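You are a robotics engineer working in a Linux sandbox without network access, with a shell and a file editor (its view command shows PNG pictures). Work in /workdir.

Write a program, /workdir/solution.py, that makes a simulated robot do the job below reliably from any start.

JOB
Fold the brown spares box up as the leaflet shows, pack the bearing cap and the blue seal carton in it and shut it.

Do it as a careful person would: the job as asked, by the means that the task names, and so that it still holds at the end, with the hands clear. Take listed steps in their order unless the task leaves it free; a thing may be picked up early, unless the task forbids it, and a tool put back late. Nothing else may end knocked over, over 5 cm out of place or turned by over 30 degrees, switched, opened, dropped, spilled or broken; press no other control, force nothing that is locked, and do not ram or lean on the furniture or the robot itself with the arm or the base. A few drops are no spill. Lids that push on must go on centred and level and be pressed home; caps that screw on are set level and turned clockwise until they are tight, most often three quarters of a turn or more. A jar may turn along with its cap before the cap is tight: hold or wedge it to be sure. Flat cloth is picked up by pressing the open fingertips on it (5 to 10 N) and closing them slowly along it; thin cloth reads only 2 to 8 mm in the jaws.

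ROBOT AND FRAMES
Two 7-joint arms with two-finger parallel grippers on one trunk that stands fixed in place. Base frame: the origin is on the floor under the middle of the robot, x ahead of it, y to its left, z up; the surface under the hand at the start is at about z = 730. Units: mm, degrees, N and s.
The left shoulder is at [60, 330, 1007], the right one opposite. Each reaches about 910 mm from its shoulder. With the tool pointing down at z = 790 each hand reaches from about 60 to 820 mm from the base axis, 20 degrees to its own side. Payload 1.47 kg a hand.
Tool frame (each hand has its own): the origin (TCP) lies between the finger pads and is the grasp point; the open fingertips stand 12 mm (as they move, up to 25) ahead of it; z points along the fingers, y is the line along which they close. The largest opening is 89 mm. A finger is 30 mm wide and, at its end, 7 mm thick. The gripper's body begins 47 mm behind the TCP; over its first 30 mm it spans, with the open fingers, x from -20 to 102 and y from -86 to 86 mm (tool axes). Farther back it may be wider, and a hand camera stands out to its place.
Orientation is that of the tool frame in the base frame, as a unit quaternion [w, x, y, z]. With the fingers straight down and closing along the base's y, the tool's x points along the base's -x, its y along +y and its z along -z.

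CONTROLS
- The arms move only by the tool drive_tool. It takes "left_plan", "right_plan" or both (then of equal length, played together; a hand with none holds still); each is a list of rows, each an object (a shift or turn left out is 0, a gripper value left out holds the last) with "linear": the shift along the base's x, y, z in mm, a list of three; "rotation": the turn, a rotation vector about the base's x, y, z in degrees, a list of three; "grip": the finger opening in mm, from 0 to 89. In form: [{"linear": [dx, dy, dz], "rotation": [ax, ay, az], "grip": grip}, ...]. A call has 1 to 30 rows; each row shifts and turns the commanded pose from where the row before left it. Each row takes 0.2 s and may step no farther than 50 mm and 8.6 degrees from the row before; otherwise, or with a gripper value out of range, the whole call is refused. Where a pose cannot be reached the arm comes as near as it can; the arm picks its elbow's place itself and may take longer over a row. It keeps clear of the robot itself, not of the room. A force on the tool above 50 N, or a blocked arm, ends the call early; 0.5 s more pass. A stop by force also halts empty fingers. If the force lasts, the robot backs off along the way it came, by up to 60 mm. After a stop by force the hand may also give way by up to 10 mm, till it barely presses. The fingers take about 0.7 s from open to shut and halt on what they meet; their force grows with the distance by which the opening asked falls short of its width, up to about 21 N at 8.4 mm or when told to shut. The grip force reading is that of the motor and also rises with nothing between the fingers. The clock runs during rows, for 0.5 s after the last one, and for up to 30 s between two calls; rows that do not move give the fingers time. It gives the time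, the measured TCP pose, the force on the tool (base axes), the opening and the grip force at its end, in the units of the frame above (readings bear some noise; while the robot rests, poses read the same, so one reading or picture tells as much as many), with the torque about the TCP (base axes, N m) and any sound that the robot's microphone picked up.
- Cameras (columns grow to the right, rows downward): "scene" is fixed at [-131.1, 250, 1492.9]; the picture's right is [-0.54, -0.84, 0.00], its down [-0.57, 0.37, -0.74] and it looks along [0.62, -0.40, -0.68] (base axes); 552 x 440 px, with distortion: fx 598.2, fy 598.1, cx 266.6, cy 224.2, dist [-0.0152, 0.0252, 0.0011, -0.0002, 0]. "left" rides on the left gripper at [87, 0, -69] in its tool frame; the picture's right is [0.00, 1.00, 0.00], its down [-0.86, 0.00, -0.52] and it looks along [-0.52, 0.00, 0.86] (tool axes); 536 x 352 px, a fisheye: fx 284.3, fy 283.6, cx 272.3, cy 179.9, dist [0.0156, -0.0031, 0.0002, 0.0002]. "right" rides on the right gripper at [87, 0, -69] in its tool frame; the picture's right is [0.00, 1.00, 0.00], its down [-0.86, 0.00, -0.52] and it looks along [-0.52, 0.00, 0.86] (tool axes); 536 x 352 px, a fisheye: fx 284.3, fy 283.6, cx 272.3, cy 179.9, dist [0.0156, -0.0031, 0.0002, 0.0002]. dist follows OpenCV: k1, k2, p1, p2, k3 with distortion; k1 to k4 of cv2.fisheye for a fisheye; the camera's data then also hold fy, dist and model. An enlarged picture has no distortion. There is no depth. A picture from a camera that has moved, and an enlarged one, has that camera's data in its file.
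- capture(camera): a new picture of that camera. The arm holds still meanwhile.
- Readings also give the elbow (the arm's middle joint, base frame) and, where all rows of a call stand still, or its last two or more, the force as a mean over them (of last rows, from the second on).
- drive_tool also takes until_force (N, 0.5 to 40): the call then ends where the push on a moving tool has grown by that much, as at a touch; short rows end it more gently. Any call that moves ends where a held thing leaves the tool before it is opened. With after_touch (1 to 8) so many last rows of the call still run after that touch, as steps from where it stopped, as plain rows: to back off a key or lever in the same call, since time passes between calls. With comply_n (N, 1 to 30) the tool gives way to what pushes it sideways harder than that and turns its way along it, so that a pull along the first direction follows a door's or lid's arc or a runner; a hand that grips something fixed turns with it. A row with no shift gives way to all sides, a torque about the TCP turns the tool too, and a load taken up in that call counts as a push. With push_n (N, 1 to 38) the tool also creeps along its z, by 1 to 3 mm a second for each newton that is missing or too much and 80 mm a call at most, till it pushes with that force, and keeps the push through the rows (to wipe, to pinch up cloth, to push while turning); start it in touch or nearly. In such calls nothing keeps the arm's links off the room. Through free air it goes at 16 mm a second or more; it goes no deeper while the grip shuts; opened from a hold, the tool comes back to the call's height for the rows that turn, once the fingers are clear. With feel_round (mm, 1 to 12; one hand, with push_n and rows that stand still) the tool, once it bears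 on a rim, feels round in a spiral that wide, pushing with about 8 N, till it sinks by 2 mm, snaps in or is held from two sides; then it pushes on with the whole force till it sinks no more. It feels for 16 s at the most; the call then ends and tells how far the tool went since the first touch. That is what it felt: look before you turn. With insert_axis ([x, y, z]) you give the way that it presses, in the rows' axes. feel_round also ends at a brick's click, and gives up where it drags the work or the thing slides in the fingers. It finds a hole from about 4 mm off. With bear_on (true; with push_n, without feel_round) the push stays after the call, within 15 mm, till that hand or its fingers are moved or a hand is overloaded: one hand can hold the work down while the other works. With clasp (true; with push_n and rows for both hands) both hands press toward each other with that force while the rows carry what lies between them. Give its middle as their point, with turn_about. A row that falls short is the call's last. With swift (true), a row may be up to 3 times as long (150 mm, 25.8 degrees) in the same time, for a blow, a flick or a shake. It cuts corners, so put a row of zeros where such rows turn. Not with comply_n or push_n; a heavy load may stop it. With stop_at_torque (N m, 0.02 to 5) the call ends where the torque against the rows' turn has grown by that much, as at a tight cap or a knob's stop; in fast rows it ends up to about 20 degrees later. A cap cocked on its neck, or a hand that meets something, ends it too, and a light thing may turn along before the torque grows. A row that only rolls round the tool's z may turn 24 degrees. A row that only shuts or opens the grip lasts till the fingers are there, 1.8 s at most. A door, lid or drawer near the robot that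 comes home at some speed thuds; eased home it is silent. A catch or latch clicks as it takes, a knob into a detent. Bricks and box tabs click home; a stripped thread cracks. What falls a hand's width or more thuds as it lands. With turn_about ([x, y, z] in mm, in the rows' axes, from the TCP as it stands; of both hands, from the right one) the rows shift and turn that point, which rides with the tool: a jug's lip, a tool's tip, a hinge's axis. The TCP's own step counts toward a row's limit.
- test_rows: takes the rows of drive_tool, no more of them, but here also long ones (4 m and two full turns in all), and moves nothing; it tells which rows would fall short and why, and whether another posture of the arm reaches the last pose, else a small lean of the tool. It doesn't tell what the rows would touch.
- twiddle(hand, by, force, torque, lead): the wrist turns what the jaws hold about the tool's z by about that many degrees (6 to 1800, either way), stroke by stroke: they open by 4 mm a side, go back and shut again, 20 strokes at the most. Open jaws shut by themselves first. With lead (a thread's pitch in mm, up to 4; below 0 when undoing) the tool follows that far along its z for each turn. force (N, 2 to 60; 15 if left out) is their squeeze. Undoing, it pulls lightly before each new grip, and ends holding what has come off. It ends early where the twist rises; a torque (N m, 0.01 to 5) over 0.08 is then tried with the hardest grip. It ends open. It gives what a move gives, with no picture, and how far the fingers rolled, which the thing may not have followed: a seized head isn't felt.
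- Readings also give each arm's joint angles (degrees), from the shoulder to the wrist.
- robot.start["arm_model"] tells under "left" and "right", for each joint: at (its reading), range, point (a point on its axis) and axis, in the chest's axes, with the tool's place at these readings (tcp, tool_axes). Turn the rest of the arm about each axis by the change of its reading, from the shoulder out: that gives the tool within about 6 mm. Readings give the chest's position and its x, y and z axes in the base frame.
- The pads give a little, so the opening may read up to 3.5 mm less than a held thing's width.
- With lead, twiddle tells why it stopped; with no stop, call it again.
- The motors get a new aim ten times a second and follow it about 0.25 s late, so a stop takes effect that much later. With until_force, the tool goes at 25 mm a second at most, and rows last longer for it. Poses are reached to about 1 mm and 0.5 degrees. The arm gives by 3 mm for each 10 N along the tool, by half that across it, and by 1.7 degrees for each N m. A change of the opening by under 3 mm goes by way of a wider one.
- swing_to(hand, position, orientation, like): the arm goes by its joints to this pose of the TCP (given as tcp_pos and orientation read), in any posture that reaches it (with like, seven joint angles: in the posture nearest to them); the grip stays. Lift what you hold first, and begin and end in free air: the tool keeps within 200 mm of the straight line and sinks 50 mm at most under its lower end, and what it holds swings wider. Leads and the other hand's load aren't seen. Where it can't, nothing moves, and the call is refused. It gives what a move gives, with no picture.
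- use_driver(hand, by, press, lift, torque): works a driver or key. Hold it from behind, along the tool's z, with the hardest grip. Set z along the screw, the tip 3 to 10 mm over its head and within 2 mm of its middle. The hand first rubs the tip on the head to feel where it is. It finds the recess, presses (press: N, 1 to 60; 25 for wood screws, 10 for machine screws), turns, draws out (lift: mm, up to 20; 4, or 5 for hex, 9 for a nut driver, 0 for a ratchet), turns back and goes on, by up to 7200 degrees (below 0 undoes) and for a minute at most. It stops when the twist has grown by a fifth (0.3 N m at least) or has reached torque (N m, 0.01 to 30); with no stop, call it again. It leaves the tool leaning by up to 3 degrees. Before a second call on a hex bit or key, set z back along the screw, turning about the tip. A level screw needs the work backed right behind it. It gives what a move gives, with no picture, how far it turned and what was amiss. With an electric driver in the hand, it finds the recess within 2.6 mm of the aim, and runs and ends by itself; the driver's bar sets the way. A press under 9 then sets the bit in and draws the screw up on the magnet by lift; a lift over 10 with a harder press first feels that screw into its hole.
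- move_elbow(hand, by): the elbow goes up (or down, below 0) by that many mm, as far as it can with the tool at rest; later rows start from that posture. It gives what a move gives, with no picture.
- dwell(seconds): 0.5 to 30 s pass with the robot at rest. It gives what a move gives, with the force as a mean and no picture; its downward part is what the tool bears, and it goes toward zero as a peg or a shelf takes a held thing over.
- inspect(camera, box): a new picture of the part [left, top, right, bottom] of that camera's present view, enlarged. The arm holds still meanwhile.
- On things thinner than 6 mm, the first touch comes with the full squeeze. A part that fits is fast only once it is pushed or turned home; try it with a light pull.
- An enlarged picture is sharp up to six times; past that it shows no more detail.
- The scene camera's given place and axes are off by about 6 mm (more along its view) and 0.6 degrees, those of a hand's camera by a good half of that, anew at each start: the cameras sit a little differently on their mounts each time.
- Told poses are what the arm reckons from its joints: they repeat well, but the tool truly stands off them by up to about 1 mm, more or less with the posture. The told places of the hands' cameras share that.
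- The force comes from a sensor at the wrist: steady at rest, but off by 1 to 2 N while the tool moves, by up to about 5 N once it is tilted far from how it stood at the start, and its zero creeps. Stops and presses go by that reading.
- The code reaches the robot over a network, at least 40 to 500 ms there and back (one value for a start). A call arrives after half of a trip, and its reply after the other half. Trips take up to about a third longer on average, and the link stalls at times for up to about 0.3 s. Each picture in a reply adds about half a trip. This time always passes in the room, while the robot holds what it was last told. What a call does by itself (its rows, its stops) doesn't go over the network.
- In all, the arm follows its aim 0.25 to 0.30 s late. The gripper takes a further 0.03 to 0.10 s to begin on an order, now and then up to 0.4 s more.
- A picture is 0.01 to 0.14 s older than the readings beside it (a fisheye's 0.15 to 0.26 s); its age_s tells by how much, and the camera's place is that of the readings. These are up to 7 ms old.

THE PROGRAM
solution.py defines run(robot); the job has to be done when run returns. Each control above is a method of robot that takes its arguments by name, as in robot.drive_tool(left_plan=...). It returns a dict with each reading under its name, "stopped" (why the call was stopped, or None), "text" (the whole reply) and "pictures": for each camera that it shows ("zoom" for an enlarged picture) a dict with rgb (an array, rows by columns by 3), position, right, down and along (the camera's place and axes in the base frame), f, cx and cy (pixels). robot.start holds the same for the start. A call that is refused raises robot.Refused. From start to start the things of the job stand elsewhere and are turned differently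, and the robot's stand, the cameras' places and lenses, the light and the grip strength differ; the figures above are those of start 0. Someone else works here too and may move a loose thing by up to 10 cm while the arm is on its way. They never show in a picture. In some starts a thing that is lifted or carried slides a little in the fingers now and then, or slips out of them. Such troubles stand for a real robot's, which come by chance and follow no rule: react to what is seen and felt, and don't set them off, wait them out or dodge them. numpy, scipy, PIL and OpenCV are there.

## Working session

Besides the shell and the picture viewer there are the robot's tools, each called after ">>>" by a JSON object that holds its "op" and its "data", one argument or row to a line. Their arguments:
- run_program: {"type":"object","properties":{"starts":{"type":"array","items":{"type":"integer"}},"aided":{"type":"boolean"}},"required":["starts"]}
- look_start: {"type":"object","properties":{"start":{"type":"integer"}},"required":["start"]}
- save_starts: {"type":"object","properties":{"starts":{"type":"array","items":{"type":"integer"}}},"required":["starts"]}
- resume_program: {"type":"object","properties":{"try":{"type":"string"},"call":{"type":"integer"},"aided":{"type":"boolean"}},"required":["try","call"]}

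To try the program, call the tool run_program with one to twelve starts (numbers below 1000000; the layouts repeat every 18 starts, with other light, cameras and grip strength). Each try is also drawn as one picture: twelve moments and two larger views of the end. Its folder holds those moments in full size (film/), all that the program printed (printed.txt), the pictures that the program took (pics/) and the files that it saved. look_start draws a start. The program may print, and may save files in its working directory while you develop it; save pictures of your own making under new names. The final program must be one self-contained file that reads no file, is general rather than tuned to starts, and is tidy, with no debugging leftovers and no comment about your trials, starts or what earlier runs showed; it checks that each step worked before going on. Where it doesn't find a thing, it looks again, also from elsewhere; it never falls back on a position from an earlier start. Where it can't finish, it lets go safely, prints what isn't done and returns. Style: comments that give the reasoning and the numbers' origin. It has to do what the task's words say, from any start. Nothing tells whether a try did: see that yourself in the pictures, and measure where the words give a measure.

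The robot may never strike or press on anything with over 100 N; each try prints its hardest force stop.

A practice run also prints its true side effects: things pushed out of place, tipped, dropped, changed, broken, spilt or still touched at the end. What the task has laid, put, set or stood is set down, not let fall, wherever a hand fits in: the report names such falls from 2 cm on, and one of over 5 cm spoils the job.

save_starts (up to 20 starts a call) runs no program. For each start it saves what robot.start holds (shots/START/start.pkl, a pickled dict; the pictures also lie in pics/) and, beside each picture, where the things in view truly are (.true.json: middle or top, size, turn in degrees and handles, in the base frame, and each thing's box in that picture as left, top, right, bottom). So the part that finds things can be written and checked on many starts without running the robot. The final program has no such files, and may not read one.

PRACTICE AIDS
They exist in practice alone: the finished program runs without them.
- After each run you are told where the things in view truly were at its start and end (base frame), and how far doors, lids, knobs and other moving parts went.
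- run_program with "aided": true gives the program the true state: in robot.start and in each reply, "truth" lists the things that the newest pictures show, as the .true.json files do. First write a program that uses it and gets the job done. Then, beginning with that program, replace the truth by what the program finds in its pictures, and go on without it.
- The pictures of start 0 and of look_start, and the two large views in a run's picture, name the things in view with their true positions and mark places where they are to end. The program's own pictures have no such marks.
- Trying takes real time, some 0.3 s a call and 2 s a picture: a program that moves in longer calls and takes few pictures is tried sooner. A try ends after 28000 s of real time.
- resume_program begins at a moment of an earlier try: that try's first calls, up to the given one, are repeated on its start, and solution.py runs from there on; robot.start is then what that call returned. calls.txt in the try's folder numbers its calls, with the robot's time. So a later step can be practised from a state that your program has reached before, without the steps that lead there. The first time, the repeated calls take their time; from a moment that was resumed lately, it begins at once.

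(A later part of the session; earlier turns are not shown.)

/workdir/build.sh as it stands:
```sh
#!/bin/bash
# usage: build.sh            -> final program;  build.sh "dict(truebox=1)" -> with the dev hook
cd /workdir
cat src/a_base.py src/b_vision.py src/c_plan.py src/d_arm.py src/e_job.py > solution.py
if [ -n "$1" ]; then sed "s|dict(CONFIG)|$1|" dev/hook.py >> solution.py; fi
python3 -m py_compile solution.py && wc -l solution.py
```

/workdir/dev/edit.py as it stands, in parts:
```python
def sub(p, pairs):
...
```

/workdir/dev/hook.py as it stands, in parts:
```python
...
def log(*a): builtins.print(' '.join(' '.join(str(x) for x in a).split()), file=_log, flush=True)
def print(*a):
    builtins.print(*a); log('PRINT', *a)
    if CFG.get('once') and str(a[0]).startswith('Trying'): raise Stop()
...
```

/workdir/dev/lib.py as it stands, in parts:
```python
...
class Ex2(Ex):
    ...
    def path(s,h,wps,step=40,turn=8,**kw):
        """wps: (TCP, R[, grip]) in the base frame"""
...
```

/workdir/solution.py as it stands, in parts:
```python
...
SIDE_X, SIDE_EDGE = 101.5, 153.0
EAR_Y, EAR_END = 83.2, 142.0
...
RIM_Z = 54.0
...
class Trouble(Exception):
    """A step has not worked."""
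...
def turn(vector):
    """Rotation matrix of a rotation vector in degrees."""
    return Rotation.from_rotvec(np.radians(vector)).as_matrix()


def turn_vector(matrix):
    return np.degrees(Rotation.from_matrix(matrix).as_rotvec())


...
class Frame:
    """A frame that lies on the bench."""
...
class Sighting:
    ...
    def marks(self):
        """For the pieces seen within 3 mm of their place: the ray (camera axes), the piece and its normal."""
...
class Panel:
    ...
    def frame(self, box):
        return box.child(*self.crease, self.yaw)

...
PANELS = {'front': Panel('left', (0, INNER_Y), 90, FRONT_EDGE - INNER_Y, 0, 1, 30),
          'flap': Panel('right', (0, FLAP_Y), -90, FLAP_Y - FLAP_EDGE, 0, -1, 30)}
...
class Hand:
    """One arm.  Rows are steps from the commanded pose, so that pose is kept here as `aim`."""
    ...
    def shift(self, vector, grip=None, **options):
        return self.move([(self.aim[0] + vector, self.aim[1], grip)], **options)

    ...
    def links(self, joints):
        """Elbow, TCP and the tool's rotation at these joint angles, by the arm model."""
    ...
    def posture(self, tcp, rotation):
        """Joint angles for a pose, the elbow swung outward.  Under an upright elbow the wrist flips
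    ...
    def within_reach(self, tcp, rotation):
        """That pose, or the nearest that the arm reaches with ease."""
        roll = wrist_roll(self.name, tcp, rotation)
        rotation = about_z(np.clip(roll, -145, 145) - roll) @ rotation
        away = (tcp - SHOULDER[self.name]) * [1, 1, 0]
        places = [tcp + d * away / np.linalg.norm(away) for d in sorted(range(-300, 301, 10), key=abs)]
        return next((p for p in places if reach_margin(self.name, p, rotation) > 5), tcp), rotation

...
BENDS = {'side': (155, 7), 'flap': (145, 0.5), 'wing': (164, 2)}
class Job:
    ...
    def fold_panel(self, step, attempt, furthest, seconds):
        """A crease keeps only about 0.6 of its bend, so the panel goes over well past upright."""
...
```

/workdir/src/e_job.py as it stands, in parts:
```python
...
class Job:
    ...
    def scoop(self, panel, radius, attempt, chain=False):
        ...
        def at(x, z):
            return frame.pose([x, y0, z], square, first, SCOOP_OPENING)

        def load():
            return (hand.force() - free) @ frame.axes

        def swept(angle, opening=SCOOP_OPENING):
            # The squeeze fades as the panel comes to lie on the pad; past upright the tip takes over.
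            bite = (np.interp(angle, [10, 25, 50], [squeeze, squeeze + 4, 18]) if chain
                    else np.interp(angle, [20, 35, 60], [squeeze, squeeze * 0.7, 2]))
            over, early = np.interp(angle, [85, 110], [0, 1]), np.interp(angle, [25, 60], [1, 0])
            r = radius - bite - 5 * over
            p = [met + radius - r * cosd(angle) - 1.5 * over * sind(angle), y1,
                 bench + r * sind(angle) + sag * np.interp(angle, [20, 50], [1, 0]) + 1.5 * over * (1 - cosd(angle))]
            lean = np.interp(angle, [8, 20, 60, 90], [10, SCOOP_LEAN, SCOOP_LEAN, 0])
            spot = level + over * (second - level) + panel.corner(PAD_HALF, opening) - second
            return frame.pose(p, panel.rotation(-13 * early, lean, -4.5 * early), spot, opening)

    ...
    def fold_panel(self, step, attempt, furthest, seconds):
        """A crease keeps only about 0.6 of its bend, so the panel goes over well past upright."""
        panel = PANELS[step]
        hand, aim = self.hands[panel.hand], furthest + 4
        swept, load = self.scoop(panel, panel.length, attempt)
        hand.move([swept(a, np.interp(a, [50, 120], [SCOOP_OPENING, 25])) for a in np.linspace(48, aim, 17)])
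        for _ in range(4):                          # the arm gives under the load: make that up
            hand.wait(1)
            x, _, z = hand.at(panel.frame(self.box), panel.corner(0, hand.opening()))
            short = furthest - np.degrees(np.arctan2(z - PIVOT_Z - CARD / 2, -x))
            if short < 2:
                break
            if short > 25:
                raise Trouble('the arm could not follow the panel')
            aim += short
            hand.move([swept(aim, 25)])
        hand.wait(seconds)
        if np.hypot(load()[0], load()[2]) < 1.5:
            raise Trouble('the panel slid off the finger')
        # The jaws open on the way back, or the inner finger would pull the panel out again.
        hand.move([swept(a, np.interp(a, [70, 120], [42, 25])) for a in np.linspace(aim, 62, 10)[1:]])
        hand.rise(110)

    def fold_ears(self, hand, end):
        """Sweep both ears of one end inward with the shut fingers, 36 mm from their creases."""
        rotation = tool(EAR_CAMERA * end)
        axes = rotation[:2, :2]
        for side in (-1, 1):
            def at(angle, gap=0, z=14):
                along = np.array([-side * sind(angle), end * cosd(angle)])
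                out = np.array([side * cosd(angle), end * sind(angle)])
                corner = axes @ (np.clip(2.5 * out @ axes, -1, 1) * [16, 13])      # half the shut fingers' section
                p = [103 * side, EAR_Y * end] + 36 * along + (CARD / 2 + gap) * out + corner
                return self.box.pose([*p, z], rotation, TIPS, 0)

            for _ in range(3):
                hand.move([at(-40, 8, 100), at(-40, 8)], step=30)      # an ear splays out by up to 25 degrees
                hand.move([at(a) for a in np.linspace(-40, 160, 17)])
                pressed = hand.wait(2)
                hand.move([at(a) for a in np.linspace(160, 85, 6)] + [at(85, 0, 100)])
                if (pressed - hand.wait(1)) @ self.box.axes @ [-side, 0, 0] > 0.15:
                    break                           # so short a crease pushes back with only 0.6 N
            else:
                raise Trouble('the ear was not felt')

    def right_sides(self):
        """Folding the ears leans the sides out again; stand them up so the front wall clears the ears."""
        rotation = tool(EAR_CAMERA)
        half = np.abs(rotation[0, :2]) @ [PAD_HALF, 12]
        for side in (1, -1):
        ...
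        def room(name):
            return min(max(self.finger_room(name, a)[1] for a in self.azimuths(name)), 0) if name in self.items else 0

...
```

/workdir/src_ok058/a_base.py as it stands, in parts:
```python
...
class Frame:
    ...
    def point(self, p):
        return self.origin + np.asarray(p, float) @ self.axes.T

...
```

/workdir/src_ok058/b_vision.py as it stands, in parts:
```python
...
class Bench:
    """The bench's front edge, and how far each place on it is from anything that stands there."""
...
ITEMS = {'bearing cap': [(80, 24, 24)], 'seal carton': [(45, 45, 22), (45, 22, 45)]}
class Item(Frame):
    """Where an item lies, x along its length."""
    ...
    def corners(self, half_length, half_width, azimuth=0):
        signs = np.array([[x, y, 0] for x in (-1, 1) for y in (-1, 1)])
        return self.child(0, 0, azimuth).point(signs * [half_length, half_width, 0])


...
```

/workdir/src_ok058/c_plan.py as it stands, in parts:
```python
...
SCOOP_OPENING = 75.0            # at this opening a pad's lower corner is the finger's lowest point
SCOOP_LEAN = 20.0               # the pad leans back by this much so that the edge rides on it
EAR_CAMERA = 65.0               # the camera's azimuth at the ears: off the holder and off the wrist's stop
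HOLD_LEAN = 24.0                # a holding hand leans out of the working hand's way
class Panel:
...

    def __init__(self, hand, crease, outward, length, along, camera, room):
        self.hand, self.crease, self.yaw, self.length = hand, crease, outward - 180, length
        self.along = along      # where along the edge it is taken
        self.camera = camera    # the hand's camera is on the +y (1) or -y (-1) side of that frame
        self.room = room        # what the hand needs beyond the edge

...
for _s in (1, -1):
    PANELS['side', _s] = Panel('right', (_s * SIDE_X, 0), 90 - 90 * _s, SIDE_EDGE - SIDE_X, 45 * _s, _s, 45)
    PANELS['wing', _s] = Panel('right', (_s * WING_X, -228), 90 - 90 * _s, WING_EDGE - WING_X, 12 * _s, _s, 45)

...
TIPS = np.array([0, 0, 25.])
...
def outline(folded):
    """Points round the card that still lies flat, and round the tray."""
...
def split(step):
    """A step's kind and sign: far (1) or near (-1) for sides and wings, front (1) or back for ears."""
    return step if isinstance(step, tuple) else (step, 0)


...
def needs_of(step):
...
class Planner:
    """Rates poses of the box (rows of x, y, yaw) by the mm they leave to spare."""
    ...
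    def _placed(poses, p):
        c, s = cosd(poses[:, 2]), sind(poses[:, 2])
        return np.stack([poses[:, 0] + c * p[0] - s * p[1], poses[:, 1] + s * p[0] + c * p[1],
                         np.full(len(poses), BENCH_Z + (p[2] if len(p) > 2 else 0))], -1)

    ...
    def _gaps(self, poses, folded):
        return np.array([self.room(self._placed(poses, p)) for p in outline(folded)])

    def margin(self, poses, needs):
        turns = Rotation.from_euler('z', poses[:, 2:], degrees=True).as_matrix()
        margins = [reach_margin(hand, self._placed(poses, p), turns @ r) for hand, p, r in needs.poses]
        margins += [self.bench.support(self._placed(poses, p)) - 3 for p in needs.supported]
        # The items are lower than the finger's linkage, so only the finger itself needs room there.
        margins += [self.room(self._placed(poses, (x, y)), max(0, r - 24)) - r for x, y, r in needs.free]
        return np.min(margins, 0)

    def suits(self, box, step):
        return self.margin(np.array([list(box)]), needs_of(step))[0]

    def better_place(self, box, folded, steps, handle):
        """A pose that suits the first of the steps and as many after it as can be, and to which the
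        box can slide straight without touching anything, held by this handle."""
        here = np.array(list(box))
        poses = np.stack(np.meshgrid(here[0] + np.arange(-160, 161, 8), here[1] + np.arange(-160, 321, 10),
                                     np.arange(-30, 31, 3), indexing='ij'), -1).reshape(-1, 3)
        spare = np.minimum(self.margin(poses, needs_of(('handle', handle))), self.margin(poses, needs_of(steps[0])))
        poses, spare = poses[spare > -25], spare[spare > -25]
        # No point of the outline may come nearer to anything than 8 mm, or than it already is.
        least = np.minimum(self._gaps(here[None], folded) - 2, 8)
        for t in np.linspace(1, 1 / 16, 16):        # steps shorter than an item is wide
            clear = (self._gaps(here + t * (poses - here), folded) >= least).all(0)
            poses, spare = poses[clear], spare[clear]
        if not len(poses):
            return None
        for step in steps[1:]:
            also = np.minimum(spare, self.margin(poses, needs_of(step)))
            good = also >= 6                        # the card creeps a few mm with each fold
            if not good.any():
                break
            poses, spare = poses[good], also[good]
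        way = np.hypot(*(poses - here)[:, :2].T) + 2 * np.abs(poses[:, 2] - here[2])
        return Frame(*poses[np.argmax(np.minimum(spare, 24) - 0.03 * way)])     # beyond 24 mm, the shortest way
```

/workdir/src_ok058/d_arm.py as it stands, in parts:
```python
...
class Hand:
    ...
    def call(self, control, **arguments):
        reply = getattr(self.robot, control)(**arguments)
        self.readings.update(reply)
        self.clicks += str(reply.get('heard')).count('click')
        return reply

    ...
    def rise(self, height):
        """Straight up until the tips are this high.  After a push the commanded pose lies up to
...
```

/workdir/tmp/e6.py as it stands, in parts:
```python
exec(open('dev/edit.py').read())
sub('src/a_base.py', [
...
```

View /workdir/runs/059_start24/film/05_193s.png

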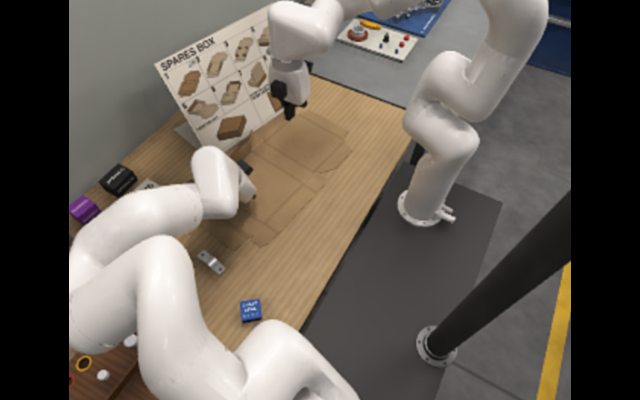

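```bash
cd /workdir; python3 - <<'E'
import pickle,glob
for f in sorted(glob.glob('runs/059_start24/state_*.pkl'),key=lambda f:int(f.split('_')[-1][:-4])):
    s=pickle.load(open(f,'rb')); t=s['truth'].get('leaflet'); print(f.split('/')[-1], t and {k:t[k] for k in ('centre','yaw','n','size')})
E
grep -c . runs/05[2-9]*/joints.txt | paste -sd' '; grep -l "STOP" runs/05[2-9]*/log.txt | paste -sd' '
```

```text
state_30.pkl {'centre': [706.0, -405.0, 863.0], 'yaw': -104.0, 'n': 11, 'size': [420.0, 193.0, 265.0]}
state_55.pkl {'centre': [706.0, -405.0, 863.0], 'yaw': -104.0, 'n': 55, 'size': [420.0, 193.0, 265.0]}
state_93.pkl {'centre': [706.0, -405.0, 863.0], 'yaw': -104.0, 'n': 70, 'size': [420.0, 193.0, 265.0]}
state_116.pkl {'centre': [706.0, -405.0, 863.0], 'yaw': -104.0, 'n': 70, 'size': [420.0, 193.0, 265.0]}
state_142.pkl {'centre': [706.0, -405.0, 863.0], 'yaw': -104.0, 'n': 70, 'size': [420.0, 193.0, 265.0]}
state_181.pkl {'centre': [713.0, -405.0, 863.0], 'yaw': -102.0, 'n': 177, 'size': [420.0, 193.0, 265.0]}
state_207.pkl {'centre': [713.0, -405.0, 863.0], 'yaw': -102.0, 'n': 188, 'size': [420.0, 193.0, 265.0]}
state_248.pkl {'centre': [713.0, -405.0, 863.0], 'yaw': -102.0, 'n': 188, 'size': [420.0, 193.0, 265.0]}
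state_275.pkl {'centre': [713.0, -405.0, 863.0], 'yaw': -102.0, 'n': 188, 'size': [420.0, 193.0, 265.0]}
state_292.pkl {'centre': [713.0, -405.0, 863.0], 'yaw': -102.0, 'n': 292, 'size': [420.0, 193.0, 265.0]}
state_332.pkl {'centre': [713.0, -405.0, 863.0], 'yaw': -102.0, 'n': 332, 'size': [420.0, 193.0, 265.0]}
state_357.pkl {'centre': [713.0, -405.0, 863.0], 'yaw': -102.0, 'n': 337, 'size': [420.0, 193.0, 265.0]}
state_410.pkl {'centre': [713.0, -405.0, 863.0], 'yaw': -102.0, 'n': 400, 'size': [420.0, 193.0, 265.0]}
runs/052_start0/joints.txt:448 runs/052_start13/joints.txt:335 runs/052_start16/joints.txt:338 runs/052_start6/joints.txt:373 runs/053_start11/joints.txt:362 runs/053_start14/joints.txt:336 runs/053_start2/joints.txt:357 runs/053_start8/joints.txt:273 runs/054_start2/joints.txt:261 runs/055_start2/joints.txt:60 runs/056_start1/joints.txt:354 runs/056_start15/joints.txt:366 runs/056_start17/joints.txt:345 runs/056_start2/joints.txt:394 runs/056_start3/joints.txt:338 runs/056_start7/joints.txt:410 runs/056_start8/joints.txt:342 runs/056_start9/joints.txt:350 runs/057_start7/joints.txt:144 runs/059_start20/joints.txt:414 runs/059_start24/joints.txt:440 runs/059_start26/joints.txt:356 runs/059_start28/joints.txt:347
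runs/052_start0/log.txt runs/052_start16/log.txt runs/053_start11/log.txt runs/053_start14/log.txt runs/056_start1/log.txt runs/056_start15/log.txt runs/056_start7/log.txt runs/056_start8/log.txt runs/056_start9/log.txt runs/059_start24/log.txt runs/059_start26/log.txt runs/059_start28/log.txt
```

```bash
cd /workdir; grep -h "STOP" runs/05[2-9]*/log.txt | sed 's/.*s \([a-z_.]*\) [lr] .*STOP stopped/\1/' | sed 's/row [0-9]*//' | cut -c1-110 | sort | uniq -c
python3 - <<'E'
import glob,re,numpy as np
for r in sorted(glob.glob('runs/05[2-9]_*')):
    try: L=open(r+'/log.txt').read().split('\n'); J={int(l.split()[0]):l for l in open(r+'/joints.txt')}
    except Exception: continue
    heads=[(i,l) for i,l in enumerate(L) if l.startswith('=====')]
    out=[]
    for (i,l),(j,m) in zip(heads,heads[1:]):
        if "('side', -1)" in l or "('wing', -1)" in l:
            a=int(re.search(r'call (\d+)',l)[1]); b=int(re.search(r'call (\d+)',m)[1])
            calls=[int(x.split()[0]) for x in L[i:j] if re.match(r'\d+ \d+s (fold_panel|fold\.fold_panel)',x)]
            q=np.array([[int(v) for v in re.search(r'\[(.*)\]',J[c])[1].split()] for c in calls if c in J])
            loc=[x for x in L[i:j] if x.startswith('located')][-1]
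            if len(q): out.append(f"{'S' if 'side' in l else 'W'} {loc[8:loc.index(']')+1]} q4max {q[:,3].max()} q6min {q[:,5].min()} q2min {q[:,1].min()}")
    print(r[5:],' | '.join(out))
E
```

```text
      1 fold.fold_panel in  (left hand): the force on the tool passed its limit at 50 N (the readings
      8 fold.roll_front_wall in  (left hand): the held thing left the tool; the commanded pose is now the
      1 fold_panel.scoop in  (right hand): the arm was blocked (arm near the robot's body); the comma
      1 fold_panel.scoop in  (right hand): the held thing left the tool; the commanded pose is now the
      2 hold.bear_down in  (left hand): the force on the tool passed its limit at 50 N (the readings
      2 make_ready.hold in  (left hand): the force on the tool passed its limit at 50 N (the readings
      2 pack.hover in  (left hand): the held thing left the tool; the commanded pose is now the
      2 raise_lid.grip in  (left hand): the force on the tool passed its limit at 50 N (the readings
      1 roll_front_wall.scoop in  (left hand): the held thing left the tool; the commanded pose is now the
052_start0 S [ 472.4 -195.6 15. ] q4max 167 q6min 4 q2min -43 | W [ 456.9 -153.2 5.2] q4max 165 q6min 11 q2min 20
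052_start13 S [ 507.4 -167.7 7.4] q4max 161 q6min -2 q2min -36 | W [ 494.8 -122.3 7.9] q4max 158 q6min 9 q2min -38
052_start16 S [520. -34.9 -4.9] q4max 150 q6min 2 q2min -4 | W [516.3 -35.6 -6. ] q4max 170 q6min -9 q2min -18
052_start6 S [ 500.9 -204. -12.2] q4max 168 q6min -7 q2min -16 | W [ 462.1 -147.9 5.9] q4max 164 q6min 10 q2min 21
053_start11 S [404.3 -30.6 15.5] q4max 169 q6min -8 q2min -17 | S [417. -25. 21.] q4max 161 q6min -8 q2min -37 | W [387.4 122.2 14. ] q4max 167 q6min -9 q2min -21
053_start14 S [ 492.3 -146.2 -6. ] q4max 169 q6min -7 q2min -18 | W [ 480.8 -141.2 2.8] q4max 166 q6min 4 q2min -42
053_start2 S [ 638.6 -264.7 5.4] q4max 138 q6min 20 q2min 26
053_start8 S [ 494.2 -330.2 -15.9] q4max 170 q6min -7 q2min -36 | W [ 452.9 -165.2 5.5] q4max 165 q6min 11 q2min 20
054_start2 
055_start2 
056_start1 S [550. -45.4 2.5] q4max 150 q6min -1 q2min -4 | W [546.6 -47. 3.6] q4max 151 q6min 14 q2min 21
056_start15 S [ 485.1 -138.9 -0.1] q4max 161 q6min 33 q2min 22 | W [ 483.1 -138.5 1.1] q4max 165 q6min 10 q2min 19
056_start17 S [ 465.6 -335.3 9.3] q4max 168 q6min 17 q2min 20 | W [ 412.1 -188.8 7.9] q4max 167 q6min 22 q2min 18
056_start2 S [ 638.1 -264.5 5.4] q4max 139 q6min 20 q2min 28 | W [ 510.3 -152.5 6. ] q4max 155 q6min 14 q2min 25
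056_start3 S [ 453.7 -124.2 16.3] q4max 165 q6min 1 q2min 15 | W [443.9 -48. 11.4] q4max 164 q6min 9 q2min 18
056_start7 S [ 479.4 -170.8 5.5] q4max 164 q6min 9 q2min 21 | W [ 432.6 -162.8 8.3] q4max 167 q6min 12 q2min 20
056_start8 S [ 495.2 -330.9 -15.6] q4max 166 q6min 11 q2min 21 | W [ 454.7 -167.6 5.4] q4max 166 q6min 9 q2min 18
056_start9 S [457.5 -3.4 11.8] q4max 160 q6min -5 q2min 4 | W [455.5 -4.1 13.4] q4max 159 q6min 11 q2min 18
057_start7 
059_start20 S [ 637.2 -264.9 5.3] q4max 139 q6min 20 q2min 26 | W [ 507.1 -153.5 5.8] q4max 156 q6min 15 q2min 25
059_start24 S [ 494.3 -178.5 -9.2] q4max 171 q6min -14 q2min 2 | S [ 492.6 -175.1 -8.2] q4max 171 q6min -8 q2min -5 | S [ 492.4 -173.7 -6.9] q4max 168 q6min -7 q2min -26 | W [ 455.2 -157.6 6. ] q4max 165 q6min 12 q2min 21
059_start26 S [ 496. -334.6 -15.8] q4max 166 q6min 12 q2min 20 | W [ 447.2 -167.4 8.4] q4max 163 q6min 13 q2min 21
059_start28 S [ 488.7 -114.7 10.3] q4max 158 q6min 10 q2min 17 | W [ 445.6 -169.8 5.7] q4max 166 q6min 11 q2min 20
```

```bash
cd /workdir; ls dev; cat dev/t5.py | head -80; grep -h "fold_ears.wait" runs/059*/log.txt runs/056*/log.txt | sed 's/ \+/ /g; s/\[ /[/g' | awk '{print $4,$9,$10,$11}' | paste -d' ' - - | tr -d '[]' | awk '{printf "%s %.1f  ", $1, ($2-$6>0?$2-$6:$6-$2)}'; echo
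```

```text
__pycache__
edit.py
geo0.py
grip.py
hook.py
lay.py
lg.sh
lib.py
log.sh
looks.py
maps.py
moved.py
ortho.py
prof.py
steps.py
steps_v1.py
t1.py
t10.py
t11.py
t2.py
t3.py
t4.py
t5.py
t6.py
t7.py
t8.py
t9.py
import sys,pickle,time; sys.path.insert(0,'/workdir/tmp')
import base
from base import *
np.set_printoptions(precision=0, suppress=True, linewidth=200)
R=pickle.load(open('/workdir/shots/0/start.pkl','rb'))
L,H=Hand(None,'left',R),Hand(None,'right',R)
LO,HI=np.array(R['arm_model']['right']['range']).T
def dls(h,q,tcp,rot,n=12):
    _,p0,r0=h.links(q); tv=turn_vector(rot@r0.T)
    for t in np.linspace(0,1,n+1)[1:]:
        g=p0+t*(tcp-p0); gr=turn(tv*t)@r0
        f=lambda q:(lambda e,p,r:np.r_[p-g,4*turn_vector(r@gr.T)])(*h.links(q))
        for _ in range(2):
            e=f(q); J=np.array([(f(q+d*.01)-e)/.01 for d in np.eye(7)]).T
            d=-np.linalg.pinv(J)@e; lim=(q+d>HI-1)|(q+d<LO+1)
            if lim.any(): J[:,lim]=0; d=-np.linalg.pinv(J)@e
            q=q+d
    return q
if __name__=='__main__':
  box=Frame(486,-166,-24); p=PANELS['side',-1]; f=p.frame(box); q=np.array([-34,-31,67,148,30,51,120.])
  for roll,lean,x in ((5,3,-55),(-13,6,-50),(-13,20,-45),(0,20,-25),(0,0,0),(0,0,40)):
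    q=dls(H,q,*f.pose([x,p.along,110],p.rotation(roll,lean),p.corner(0))[:2]); print(q)
  q=dls(H,np.array([-97,18,101,130,-22,55,102.]),*PANELS['wing',-1].frame(Frame(513.8,-35.9,-4.4)).pose([-50,-27,0],p.rotation(5,3,4.5),p.corner(-15))[:2]); print(q)
  for out in (20,32,45):
   base.ELBOW_OUT=out
   for b in (Frame(486,-166,-24),Frame(473,-141,-6),Frame(407,-27,17),Frame(520,-34,-5),Frame(468,-192,15),Frame(486,-330,-3)):
    f=p.frame(b); w=f.pose([-45,p.along,110],p.rotation(5,3),p.corner(0))[:2]; q=H.posture(*w); o=[f'roll {wrist_roll("right",*w):.0f}',str(q)]
    q[6]=min(q[6],173)
    for roll,lean,x,z in ((5,3,-55,0),(-13,6,-50,8),(-13,20,-45,20),(0,20,-25,42),(0,0,0,50),(0,0,40,20),(0,20,-25,42),(0,20,-25,110)):
        q=dls(H,q,*f.pose([x,p.along,z],p.rotation(roll,lean),p.corner(0))[:2]); o.append(str(q[4:]))
    print(out,np.array(list(b)),' '.join(' '.join(o).split()).replace('[ ','[').replace('.',''))
r 0.2  r 0.4  l 0.5  l 0.7  r 0.7  r 0.2  l 0.5  l 0.9  r 0.2  r 0.4  l 0.7  l 0.8  r 0.3  r 0.5  l 0.7  l 0.9  r 0.8  r 0.5  l 0.6  l 0.7  r 0.8  r 0.8  l 0.3  l 0.0  l 0.5  r 0.7  r 0.2  l 0.7  l 0.9  r 0.3  r 0.3  l 0.4  l 0.5  r 0.4  r 0.3  l -0.0  l 0.5  r 0.5  r 0.8  l 0.7  l 0.6  r 0.2  r 0.5  l 0.6  l 0.6  r 0.4  r 0.7  l 0.5  l 0.5  
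```

```bash
cd /workdir; grep -n -B3 -A3 "fold.fold_panel.*left hand" runs/05*/log.txt | sed 's/ \+/ /g; s/\[ /[/g' | cut -c1-190; grep -c "" runs/059_start2[068]/printed.txt
cat > dev/t12.py <<'E'
import sys,pickle; sys.path.insert(0,'/workdir')
import solution as S
from solution import *
np.set_printoptions(precision=0, suppress=True, linewidth=200)
R=pickle.load(open('/workdir/shots/0/start.pkl','rb'))
LO,HI=np.array(R['arm_model']['right']['range']).T
def dls(h,q,tcp,rot):
    _,p0,r0=h.links(q); tv=turn_vector(rot@r0.T)
    n=max(1,int(max(np.linalg.norm(tcp-p0)/12,np.linalg.norm(tv)/3))); out=[]
    for t in np.linspace(0,1,n+1)[1:]:
        g=p0+t*(tcp-p0); gr=turn(tv*t)@r0
        f=lambda q:(lambda e,p,r:np.r_[p-g,4*turn_vector(r@gr.T)])(*h.links(q))
        for _ in range(2):
            e=f(q); J=np.array([(f(q+d*.01)-e)/.01 for d in np.eye(7)]).T
            d=-np.linalg.pinv(J)@e; lim=(q+d>HI-1)|(q+d<LO+1)
            if lim.any(): J[:,lim]=0; d=-np.linalg.pinv(J)@e
            q=q+d
        out.append(q)
    return out
class Fake(Hand):
    def swing(self,w):
        self.aim=self.within_reach(*w[:2]); self.q=[self.posture(*self.aim)]; self.marks=[self.q[-1]]; self.nt=0; self.loaded=False
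    def move(self,ws,**o):
        for w in ws: self.q+=dls(self,self.q[-1],*w[:2]); self.aim=w[:2]
        self.marks.append(self.q[-1])
    def pose(self): return self.aim if hasattr(self,'aim') else Hand.pose(self)
    def touch(self,v,f): self.nt+=1; self.shift([0,0,-6 if self.nt==1 else -4]); return True
    def force(self): return self.F*(self.nt>=2)
    def opening(self): return 75
    def wait(self,s): pass
def sim(box,step,verbose=False):
    class Rb: start=R
    j=Job(Rb); h=j.hands['right']=j.right=Fake(None,'right',dict(R)); j.box=box
    h.F=PANELS[step].frame(box).axes@[-8,0,0]
    try: j.fold_panel(step,0,*BENDS[step[0]])
    except Trouble as t: print(t)
    q=np.array(h.q)
    if verbose: print(np.array(h.marks))
    return f"q4 {q[:,3].max():.0f} q6 {q[:,5].min():.0f} q2 {q[:,1].min():.0f} q7 {q[:,6].max():.0f}"
if __name__=='__main__':
    sim(Frame(494.3,-178.5,-9.2),('side',-1),True)
    for out in (35,42,50):
        S.ELBOW_OUT=out
        print(out,' | '.join(sim(Frame(*b),('side',-1)) for b in ((494.3,-178.5,-9.2),(485,-139,0),(453.7,-124,16.3),(465.6,-335,9.3),(495,-331,-15.6),(457.5,-3.4,11.8))))
E
time python3 dev/t12.py
```

```text
runs/053_start11/log.txt-53-66 137s fold_panel.scoop r [-105.1 -43.9 36.8] F [-6.1 -0.2 0.4] g76.3 o [0 -1 28] | Rs=32 | [-2.3 -1. -1. ]
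runs/053_start11/log.txt-54-67 139s fold.fold_panel r [-101.6 -45.1 37.3] F [-9.1 -2.2 1.7] g73.6 o [1 0 27] | Rs=35 | [-4.3 -1.6 -1.8] {'right hand out of reach, approached as far as the ar
runs/053_start11/log.txt-55-68 141s fold_panel.wait r [-101.3 -45.2 37.5] F [-8.9 -2.5 1.9] g73.6 o [1 0 27] | | [-4.4 -1.9 -2. ]
runs/053_start11/log.txt:56:69 142s fold.fold_panel r [-103.4 -44.8 25.6] F [-2.5 -0.5 -1.5] g25.7 o [2 1 5] | Rs=45 fw=2 bw=-2 lid=-1 | [-12. -2.7 -4.7] STOP stopped in row 1 (left hand): t
runs/053_start11/log.txt-57-PRINT Trying again: the right arm was stopped in row 1 (left hand): the force on the tool passed its limit at 50 N (the readings are from after the stop); the com
runs/053_start11/log.txt-58-70 144s get_clear.grip r [-102.3 -44.5 28. ] F [-2.5 -1. -0.7] g42.3 o [2 0 3] | Rs=38 fw=1 bw=-1 | [-12.3 -2.6 -4.8]
runs/053_start11/log.txt-59-71 147s get_clear.rise r [-101.1 -44.1 131.9] F [0.1 0.2 0.6] g41.7 o [1 0 3] | Rs=19 bw=0 lid=0 | [-14.6 -2.1 -5.6]
runs/059_start20/printed.txt:1
runs/059_start26/printed.txt:1
runs/059_start28/printed.txt:1
[[ -86.   37.  112.  148.  -48.   60.  164.]
 [ -61.   26.   78.  150.  -57.   39.  170.]
 [ -58.   27.   75.  150.  -59.   38.  171.]
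 [ -61.   25.   79.  153.  -58.   37.  172.]
 [ -59.   25.   77.  153.  -59.   36.  173.]
 [ -57.   27.   74.  150.  -59.   37.  172.]
 [ -57.   27.   74.  150.  -59.   37.  172.]
 [ 161.    6. -142.  170.  -12.   -7.  127.]
 [ 151.  -13. -136.  143.  -19.   29.  129.]
 [ 153.  -17. -140.  142.  -24.   27.  133.]
 [ 149.   14. -119.  167.    5.    6.  125.]
 [ 171.   29. -140.  164.   16.   25.  115.]]
35 q4 191 q6 -32 q2 -17 q7 174 | q4 161 q6 10 q2 26 q7 174 | q4 165 q6 -3 q2 14 q7 154 | q4 169 q6 10 q2 13 q7 117 | q4 176 q6 -158 q2 -33 q7 173 | q4 157 q6 -14 q2 -15 q7 173
42 q4 183 q6 -16 q2 -32 q7 182 | q4 163 q6 23 q2 37 q7 174 | q4 164 q6 21 q2 32 q7 159 | q4 167 q6 25 q2 32 q7 127 | q4 166 q6 20 q2 32 q7 165 | q4 159 q6 -16 q2 -12 q7 174
50 q4 171 q6 -11 q2 -5 q7 210 | q4 162 q6 26 q2 39 q7 174 | q4 163 q6 35 q2 47 q7 160 | q4 166 q6 39 q2 47 q7 131 | q4 166 q6 34 q2 47 q7 166 | q4 158 q6 -17 q2 -12 q7 174
real	0m4.352s
user	0m4.442s
sys	0m0.040s
```

```bash
cd /workdir; cat > dev/t13.py <<'E'
import sys; sys.path.insert(0,'/workdir/dev')
from t12 import *
def load(run,call):
    s=pickle.load(open(f'/workdir/runs/{run}/state_{call}.pkl','rb'))
    b=Bench.__new__(Bench); b.edge,b.distance=s['edge'],s['distance']
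    return Planner(b,{k:Item(*v,ITEMS[k][0]) for k,v in s['items'].items()}),Frame(*s['box']),s['folded']
if __name__=='__main__':
  P,box,folded=load('059_start24',55)
  poses=np.stack(np.meshgrid(np.arange(400,560,6.),np.arange(-260,0,10.),np.arange(-27,22,3.),indexing='ij'),-1).reshape(-1,3)
  m=P.margin(poses,needs_of(('side',-1))); gap=P._gaps(poses,folded).min(0)
  print('gap at used pose',P._gaps(np.array([[494.3,-178.5,-9.2]]),folded).min())
  for g in (8,14,20):
    for yaw in (-12,-6,0,6,12):
        ok=(gap>=g)&(poses[:,2]==yaw); i=np.argmax(np.where(ok,m,-999)); o=[]
        for out in (35,42):
            S.ELBOW_OUT=out; o.append(sim(Frame(*poses[i]),('side',-1)))
        print(g,poses[i],round(m[i]),o)
  import matplotlib; matplotlib.use('Agg'); import matplotlib.pyplot as plt
  plt.figure(figsize=(9,6)); plt.imshow(P.bench.distance==0,extent=[Bench.YS[0],Bench.YS[-1],Bench.XS[0],Bench.XS[-1]],origin='lower',cmap='Greys')
  o=Frame(494.3,-178.5,-9.2).point(np.c_[outline(folded),np.zeros(len(outline(folded)))]); plt.plot(o[:,1],o[:,0],'r.')
  c=Frame(706,-405,-104).point([[210,96.5,0],[210,-96.5,0],[-210,-96.5,0],[-210,96.5,0],[210,96.5,0]]); plt.plot(c[:,1],c[:,0],'b')
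  for it in P.items.values(): c=it.corners(it.length/2,it.width/2); plt.plot(c[:,1],c[:,0],'g.')
  plt.savefig('tmp/p6.png')
E
python3 dev/t13.py
```

```text
gap at used pose 6.0
8 [ 496. -200.  -12.] 11 ['q4 197 q6 -56 q2 -147 q7 251', 'q4 207 q6 -130 q2 -197 q7 207']
8 [490. -40.  -6.] 17 ['q4 156 q6 -13 q2 -10 q7 174', 'q4 156 q6 -13 q2 -10 q7 174']
8 [484. -30.   0.] 26 ['q4 156 q6 -15 q2 -10 q7 174', 'q4 156 q6 -15 q2 -10 q7 174']
8 [454. -40.   6.] 18 ['q4 173 q6 -12 q2 -59 q7 174', 'q4 178 q6 -11 q2 -28 q7 174']
8 [ 406. -160.   12.] -44 ['q4 177 q6 4 q2 17 q7 164', 'q4 176 q6 20 q2 31 q7 160']
14 [ 490. -190.  -12.] 9 ['q4 177 q6 -216 q2 -17 q7 205', 'q4 173 q6 -12 q2 -7 q7 172']
14 [484. -40.  -6.] 13 ['q4 157 q6 -14 q2 -12 q7 174', 'q4 157 q6 -14 q2 -12 q7 174']
14 [472. -40.   0.] 17 ['q4 162 q6 -15 q2 1 q7 174', 'q4 162 q6 -15 q2 1 q7 174']
14 [436. -80.   6.] 8 ['q4 185 q6 -108 q2 -56 q7 171', 'q4 181 q6 -176 q2 -169 q7 1241']
14 [ 400. -160.   12.] -50 ['q4 178 q6 5 q2 14 q7 158', 'q4 177 q6 20 q2 31 q7 161']
20 [ 490. -180.  -12.] 6 ['q4 173 q6 -13 q2 -9 q7 205', 'q4 178 q6 -95 q2 -41 q7 266']
20 [472. -50.  -6.] 4 ['q4 161 q6 -15 q2 3 q7 174', 'q4 161 q6 -15 q2 3 q7 173']
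20 [466. -50.   0.] 11 ['q4 166 q6 -15 q2 -15 q7 174', 'q4 165 q6 -15 q2 -15 q7 174']
20 [ 412. -170.    6.] -49 ['q4 177 q6 -4 q2 15 q7 166', 'q4 176 q6 20 q2 31 q7 166']
20 [ 400. -260.  -27.] -84 ['q4 186 q6 -139 q2 -61 q7 252', 'q4 186 q6 -8 q2 11 q7 185']Traceback (most recent call last):
  File "/workdir/dev/t13.py", line 18, in <module>
    import matplotlib; matplotlib.use('Agg'); import matplotlib.pyplot as plt
    ^^^^^^^^^^^^^^^^^
ModuleNotFoundError: No module named 'matplotlib'
```

```bash
cd /workdir; cat > dev/t14.py <<'E'
import sys; sys.path.insert(0,'/workdir/dev')
from t12 import *
B=((494.3,-178.5,-9.2),(490,-190,-12),(484,-175,-9),(485,-139,0),(453.7,-124,16.3),(465.6,-335,9.3),(495,-331,-15.6),(417,-25,21))
for lean in (20,16,13,10):
  for out in (35,42):
    S.ELBOW_OUT=out; S.SCOOP_LEAN=lean
    print(lean,out,' | '.join(sim(Frame(*b),('side',-1)).replace('q4 ','').replace('q6 ','').replace('q2 ','').replace('q7 ','') for b in B))
E
python3 dev/t14.py; grep -h "fold_panel.scoop\|fold.fold_panel" runs/059_start28/log.txt | sed 's/ \+/ /g; s/\[ /[/g' | cut -c1-130 | head -16
```

```text
20 35 191 -32 -17 174 | 177 -216 -17 205 | 179 -25 -34 203 | 161 10 26 174 | 165 -3 14 154 | 169 10 13 117 | 176 -158 -33 173 | 160 7 14 172
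20 42 183 -16 -32 182 | 173 -12 -7 172 | 186 -49 -127 286 | 163 23 37 174 | 164 21 32 159 | 167 25 32 127 | 166 20 32 165 | 159 22 30 172
16 35 165 -8 6 173 | 165 -17 -27 174 | 167 -9 -19 173 | 160 6 16 169 | 163 10 20 149 | 166 17 13 117 | 166 4 18 153 | 159 9 19 162
16 42 164 -8 6 174 | 169 -10 -13 172 | 167 -9 -19 173 | 159 24 31 173 | 162 25 34 157 | 165 30 32 127 | 164 23 33 162 | 158 24 32 167
13 35 160 9 19 173 | 163 1 13 171 | 162 5 18 173 | 159 12 20 168 | 162 16 20 149 | 165 20 13 117 | 164 12 18 153 | 158 15 22 162
13 42 160 11 20 174 | 163 1 13 172 | 162 6 18 173 | 158 26 33 173 | 160 28 34 157 | 163 33 32 127 | 163 26 34 162 | 157 27 34 167
10 35 159 13 22 173 | 162 6 19 171 | 161 10 21 173 | 158 16 23 168 | 160 19 20 149 | 163 20 13 117 | 163 15 18 153 | 157 18 24 162
10 42 159 15 23 174 | 162 6 19 172 | 161 10 21 173 | 157 28 35 173 | 159 31 34 157 | 161 35 32 127 | 161 28 34 162 | 155 29 36 167
40 82s fold_panel.scoop r [-107.4 -47.3 12.3] F [0.2 0.2 0.2] g74.8 o [0 0 29] | | [-0.3 0.2 0.2]
42 85s fold_panel.scoop r [-123.4 -48.6 7.2] F [0.4 0.1 0.2] g74.8 o [0 1 29] | | [-0.3 0.2 0.2]
44 89s fold_panel.scoop r [-113.9 -47.5 2.8] F [-7.3 -2.1 3.9] g76.3 o [0 0 28] | | [-0.3 0.2 0.2]
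45 90s fold_panel.scoop r [-113.8 -47.4 2.8] F [-6.9 -1.5 4.3] g76.3 o [0 1 29] | | [-0.3 0.2 0.2]
46 92s fold_panel.scoop r [-114.4 -48.4 2.2] F [-2.1 -2.6 0. ] g75.1 o [1 -1 26] | | [-0.3 0.2 0.2] STOP stopped in row 3 (right h
47 97s fold_panel.scoop r [-104.7 -42.9 37.8] F [-10. -3.7 1.5] g77.2 o [2 0 26] | Rs=34 | [-1.4 -0.2 -0.3]
48 102s fold.fold_panel r [-48.8 -44.9 25.3] F [-11. -4.4 18. ] g27.2 o [2 0 27] | Rs=147 RF=-25 RB=-25 | [-1.4 -0.2 -0.3]
51 114s fold.fold_panel r [-100. -44.3 44. ] F [-0. -0.2 0.5] g42.0 o [1 2 29] | Rs=91 RF=-30 RB=-30 | [-1.4 -0.4 -0.3]
58 126s fold_panel.scoop r [108.2 -48. 12.9] F [0.2 0.1 0.3] g75.1 o [1 1 29] | RB=-29 | [-0.9 0.2 0.1]
60 129s fold_panel.scoop r [122.8 -48.2 7.9] F [-0.1 0.1 0.1] g75.1 o [1 1 29] | | [-0.9 0.2 0.1]
62 132s fold_panel.scoop r [114.6 -49.3 5.7] F [9. 0. 0.6] g76.8 o [1 0 28] | Ls=3 | [0.1 0.5 0.7]
63 133s fold_panel.scoop r [114.4 -49.5 5.8] F [8.7 -0. 0.2] g76.8 o [1 0 28] | | [0.1 0.5 0.7]
64 139s fold_panel.scoop r [103.7 -46.3 38.6] F [5.6 -1.4 -1.4] g76.3 o [-1 0 28] | Ls=35 RF=-29 | [2.3 0.9 1.4]
65 144s fold.fold_panel r [53.2 -45.8 28. ] F [3.4 -0.9 13.8] g25.7 o [0 0 28] | Ls=141 LF=-12 LB=-12 | [2.3 1. 1.5]
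67 147s fold.fold_panel r [52.9 -46. 23.4] F [4.7 -1.3 15.3] g26.0 o [-1 0 28] | Ls=148 LF=-29 LB=-29 | [2.3 1. 1.5]
70 159s fold.fold_panel r [102.3 -46.5 43.9] F [-0. 0.5 0.6] g41.1 o [-1 0 28] | Ls=94 LF=-37 LB=-37 | [2.4 0.9 1.6]
```

```bash
cd /workdir; cat > tmp/e60.py <<'E'
exec(open('dev/edit.py').read())
sub('src/c_plan.py',[
("SCOOP_LEAN = 20.0               # the pad leans back by this much so that the edge rides on it\n",
 "SCOOP_LEAN = 20.0               # the pad leans back by this much so that the edge rides on it\n"
 "NEAR_LEAN = 13.0                # at the near side, where more would fold the arm against itself\n"),
("def __init__(self, hand, crease, outward, length, along, camera, room):\n        self.hand, self.crease, self.yaw, self.length = hand, crease, outward - 180, length\n",
 "def __init__(self, hand, crease, outward, length, along, camera, room, lean=SCOOP_LEAN):\n        self.hand, self.crease, self.yaw, self.length, self.lean = hand, crease, outward - 180, length, lean\n"),
("SIDE_EDGE - SIDE_X, 45 * _s, _s, 45)\n", "SIDE_EDGE - SIDE_X, 45 * _s, _s, 45,\n                               SCOOP_LEAN if _s > 0 else NEAR_LEAN)\n"),
("        if not len(poses):\n            return None\n",
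 "        if not len(poses):\n            return None\n"
 "        # The box creeps and turns a little under a fold, so room to the standing things counts too.\n"
 "        spare = np.min([spare] + [self.bench.room(self._placed(poses, p)) - 8 for p in outline(folded)], 0)\n"),
])
sub('src/d_arm.py',[
("        for _ in range(4):\n            rows = [{'linear': slide.tolist()}] + [{'linear': [0, 0, 0]}] * 5\n            self.call('drive_tool', **{self.name + '_plan': rows}, push_n=force,",
 "        for push in [force / 2] + [force] * 4:      # asked for all at once, the push overshoots\n            rows = [{'linear': slide.tolist()}] + [{'linear': [0, 0, 0]}] * 5\n            self.call('drive_tool', **{self.name + '_plan': rows}, push_n=push,"),
])
sub('src/e_job.py',[
("[10, SCOOP_LEAN, SCOOP_LEAN, 0]","[10, panel.lean, panel.lean, 0]"),
(("                pressed = hand.wait(2)\n","                raise Trouble('the ear was not felt')\n"),
"""                hand.wait(2)
                # An ear that stays across the end is felt from above; its top is level with the rim.
                above = self.box.pose([side * (SIDE_X - 36), EAR_Y * end, RIM_Z + 12], rotation, TIPS, 0)
                hand.move([at(a) for a in np.linspace(160, 85, 6)] + [at(85, 0, RIM_Z + 12), above])
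                stays = hand.touch([0, 0, -24], 2)
                hand.rise(100)
                if stays:
                    break
            else:
                raise Trouble('the ear does not stay folded')
"""),
])
E
cat dev/edit.py; python3 tmp/e60.py; ./build.sh; diff <(cat src_ok058/[a-e]_*.py) solution.py
```

```text
def sub(p, pairs):
    s=open(p).read()
    for a,b in pairs:
        if isinstance(a,tuple):
            i=s.index(a[0]); j=s.index(a[1],i); s=s[:i]+b+s[j:]
        else:
            assert s.count(a)==1,(a,s.count(a)); s=s.replace(a,b)
    open(p,'w').write(s)
1493 solution.py
446a447
> NEAR_LEAN = 13.0                # at the near side, where more would fold the arm against itself
454,455c455,456
<     def __init__(self, hand, crease, outward, length, along, camera, room):
<         self.hand, self.crease, self.yaw, self.length = hand, crease, outward - 180, length
---
>     def __init__(self, hand, crease, outward, length, along, camera, room, lean=SCOOP_LEAN):
>         self.hand, self.crease, self.yaw, self.length, self.lean = hand, crease, outward - 180, length, lean
476c477,478
<     PANELS['side', _s] = Panel('right', (_s * SIDE_X, 0), 90 - 90 * _s, SIDE_EDGE - SIDE_X, 45 * _s, _s, 45)
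---
>     PANELS['side', _s] = Panel('right', (_s * SIDE_X, 0), 90 - 90 * _s, SIDE_EDGE - SIDE_X, 45 * _s, _s, 45,
>                                SCOOP_LEAN if _s > 0 else NEAR_LEAN)
668a671,672
>         # The box creeps and turns a little under a fold, so room to the standing things counts too.
>         spare = np.min([spare] + [self.bench.room(self._placed(poses, p)) - 8 for p in outline(folded)], 0)
828c832
<         for _ in range(4):
---
>         for push in [force / 2] + [force] * 4:      # asked for all at once, the push overshoots
830c834
<             self.call('drive_tool', **{self.name + '_plan': rows}, push_n=force, insert_axis=[0, 0, -1], bear_on=True)
---
>             self.call('drive_tool', **{self.name + '_plan': rows}, push_n=push, insert_axis=[0, 0, -1], bear_on=True)
1069c1073
<             lean = np.interp(angle, [8, 20, 60, 90], [10, SCOOP_LEAN, SCOOP_LEAN, 0])
---
>             lean = np.interp(angle, [8, 20, 60, 90], [10, panel.lean, panel.lean, 0])
1150,1153c1154,1161
<                 pressed = hand.wait(2)
<                 hand.move([at(a) for a in np.linspace(160, 85, 6)] + [at(85, 0, 100)])
<                 if (pressed - hand.wait(1)) @ self.box.axes @ [-side, 0, 0] > 0.15:
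<                     break                           # so short a crease pushes back with only 0.6 N
---
>                 hand.wait(2)
>                 # An ear that stays across the end is felt from above; its top is level with the rim.
>                 above = self.box.pose([side * (SIDE_X - 36), EAR_Y * end, RIM_Z + 12], rotation, TIPS, 0)
>                 hand.move([at(a) for a in np.linspace(160, 85, 6)] + [at(85, 0, RIM_Z + 12), above])
>                 stays = hand.touch([0, 0, -24], 2)
>                 hand.rise(100)
>                 if stays:
>                     break
1154a1163
>                 raise Trouble('the ear does not stay folded')
```

```bash
cd /workdir; python3 - <<'E'
exec(open('dev/edit.py').read())
sub('src/e_job.py',[("                raise Trouble('the ear was not felt')\n","")])
E
./build.sh; cat src_ok058/[a-e]_*.py > tmp/old58.py; cat > dev/t15.py <<'E'
import sys,glob,re,pickle; sys.path[:0]=['/workdir','/workdir/tmp']
import numpy as np, solution as N, old58 as O
np.set_printoptions(precision=0, suppress=True, linewidth=200)
for r in sorted(glob.glob('/workdir/runs/05[2369]_*')):
    for l in open(r+'/log.txt'):
        m=re.match(r"===== \('make_ready', (.*), (-\d+)\) call (\d+)",l)
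        if not m: continue
        s=pickle.load(open(f'{r}/state_{m[3]}.pkl','rb')); folded=s['folded']
        if not folded: continue
        steps=[x for x in [('side',1),('side',-1),('ears', -1), ('ears', 1), 'front','flap', ('wing', 1), ('wing', -1), 'back'] if x not in folded]
        out=[]
        for M in (O,N):
            b=M.Bench.__new__(M.Bench); b.edge,b.distance=s['edge'],s['distance']
            P=M.Planner(b,{k:M.Item(*v,M.ITEMS[k][0]) for k,v in s['items'].items()}); box=M.Frame(*s['box'])
            h=max([x for x in (1,-1) if ('side',x) in folded],key=lambda x:P.suits(box,('handle',x)))
            g=P.better_place(box,folded,steps,h); gp=np.array([list(g)])
            out.append(f"{gp[0]} m{P.suits(g,steps[0]):.0f} n{np.argmax([P.suits(g,x)<0 for x in steps]+[1])} gap{min(b.room(P._placed(gp,p))[0] for p in M.outline(folded)):.0f}")
        if out[0]!=out[1]: print(r.split('/')[-1],m[1],m[2],' -> '.join(out))
E
time python3 dev/t15.py
```

```text
1492 solution.py
052_start6 ('side', -1) -48 [ 498. -201.  -12.] m13 n1 gap8 -> [ 498. -211.  -15.] m9 n1 gap18
052_start6 ('wing', -1) -51 [ 458. -145.    6.] m27 n2 gap12 -> [498. -95.  -3.] m20 n2 gap30
059_start24 ('side', -1) -47 [ 491. -174.   -9.] m13 n1 gap9 -> [ 499. -214.  -15.] m10 n1 gap17
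059_start24 ('wing', -1) -49 [ 452. -155.    6.] m24 n2 gap17 -> [500. -85.  -3.] m21 n2 gap30
real	1m2.022s
user	1m1.791s
sys	0m0.220s
```

```bash
cd /workdir; python3 - <<'E'
import sys; sys.path.insert(0,'dev')
from t12 import *
for b in ((499,-214,-15),(495,-211,-15),(498,-211,-13)): print(sim(Frame(*b),('side',-1)))
for b in ((500,-85,-3),(452,-155,6),(516,-35,-6),(387,122,14)): print('wing',sim(Frame(*b),('wing',-1)))
E
./build.sh "dict()"
```

```text
q4 162 q6 2 q2 15 q7 172
q4 163 q6 -1 q2 11 q7 171
q4 161 q6 7 q2 19 q7 172
the arm could not follow the panel
wing q4 163 q6 -1 q2 11 q7 153
the arm could not follow the panel
wing q4 164 q6 7 q2 17 q7 121
the arm could not follow the panel
wing q4 160 q6 4 q2 13 q7 172
the arm could not follow the panel
wing q4 180 q6 -227 q2 -211 q7 163
1614 solution.py
```

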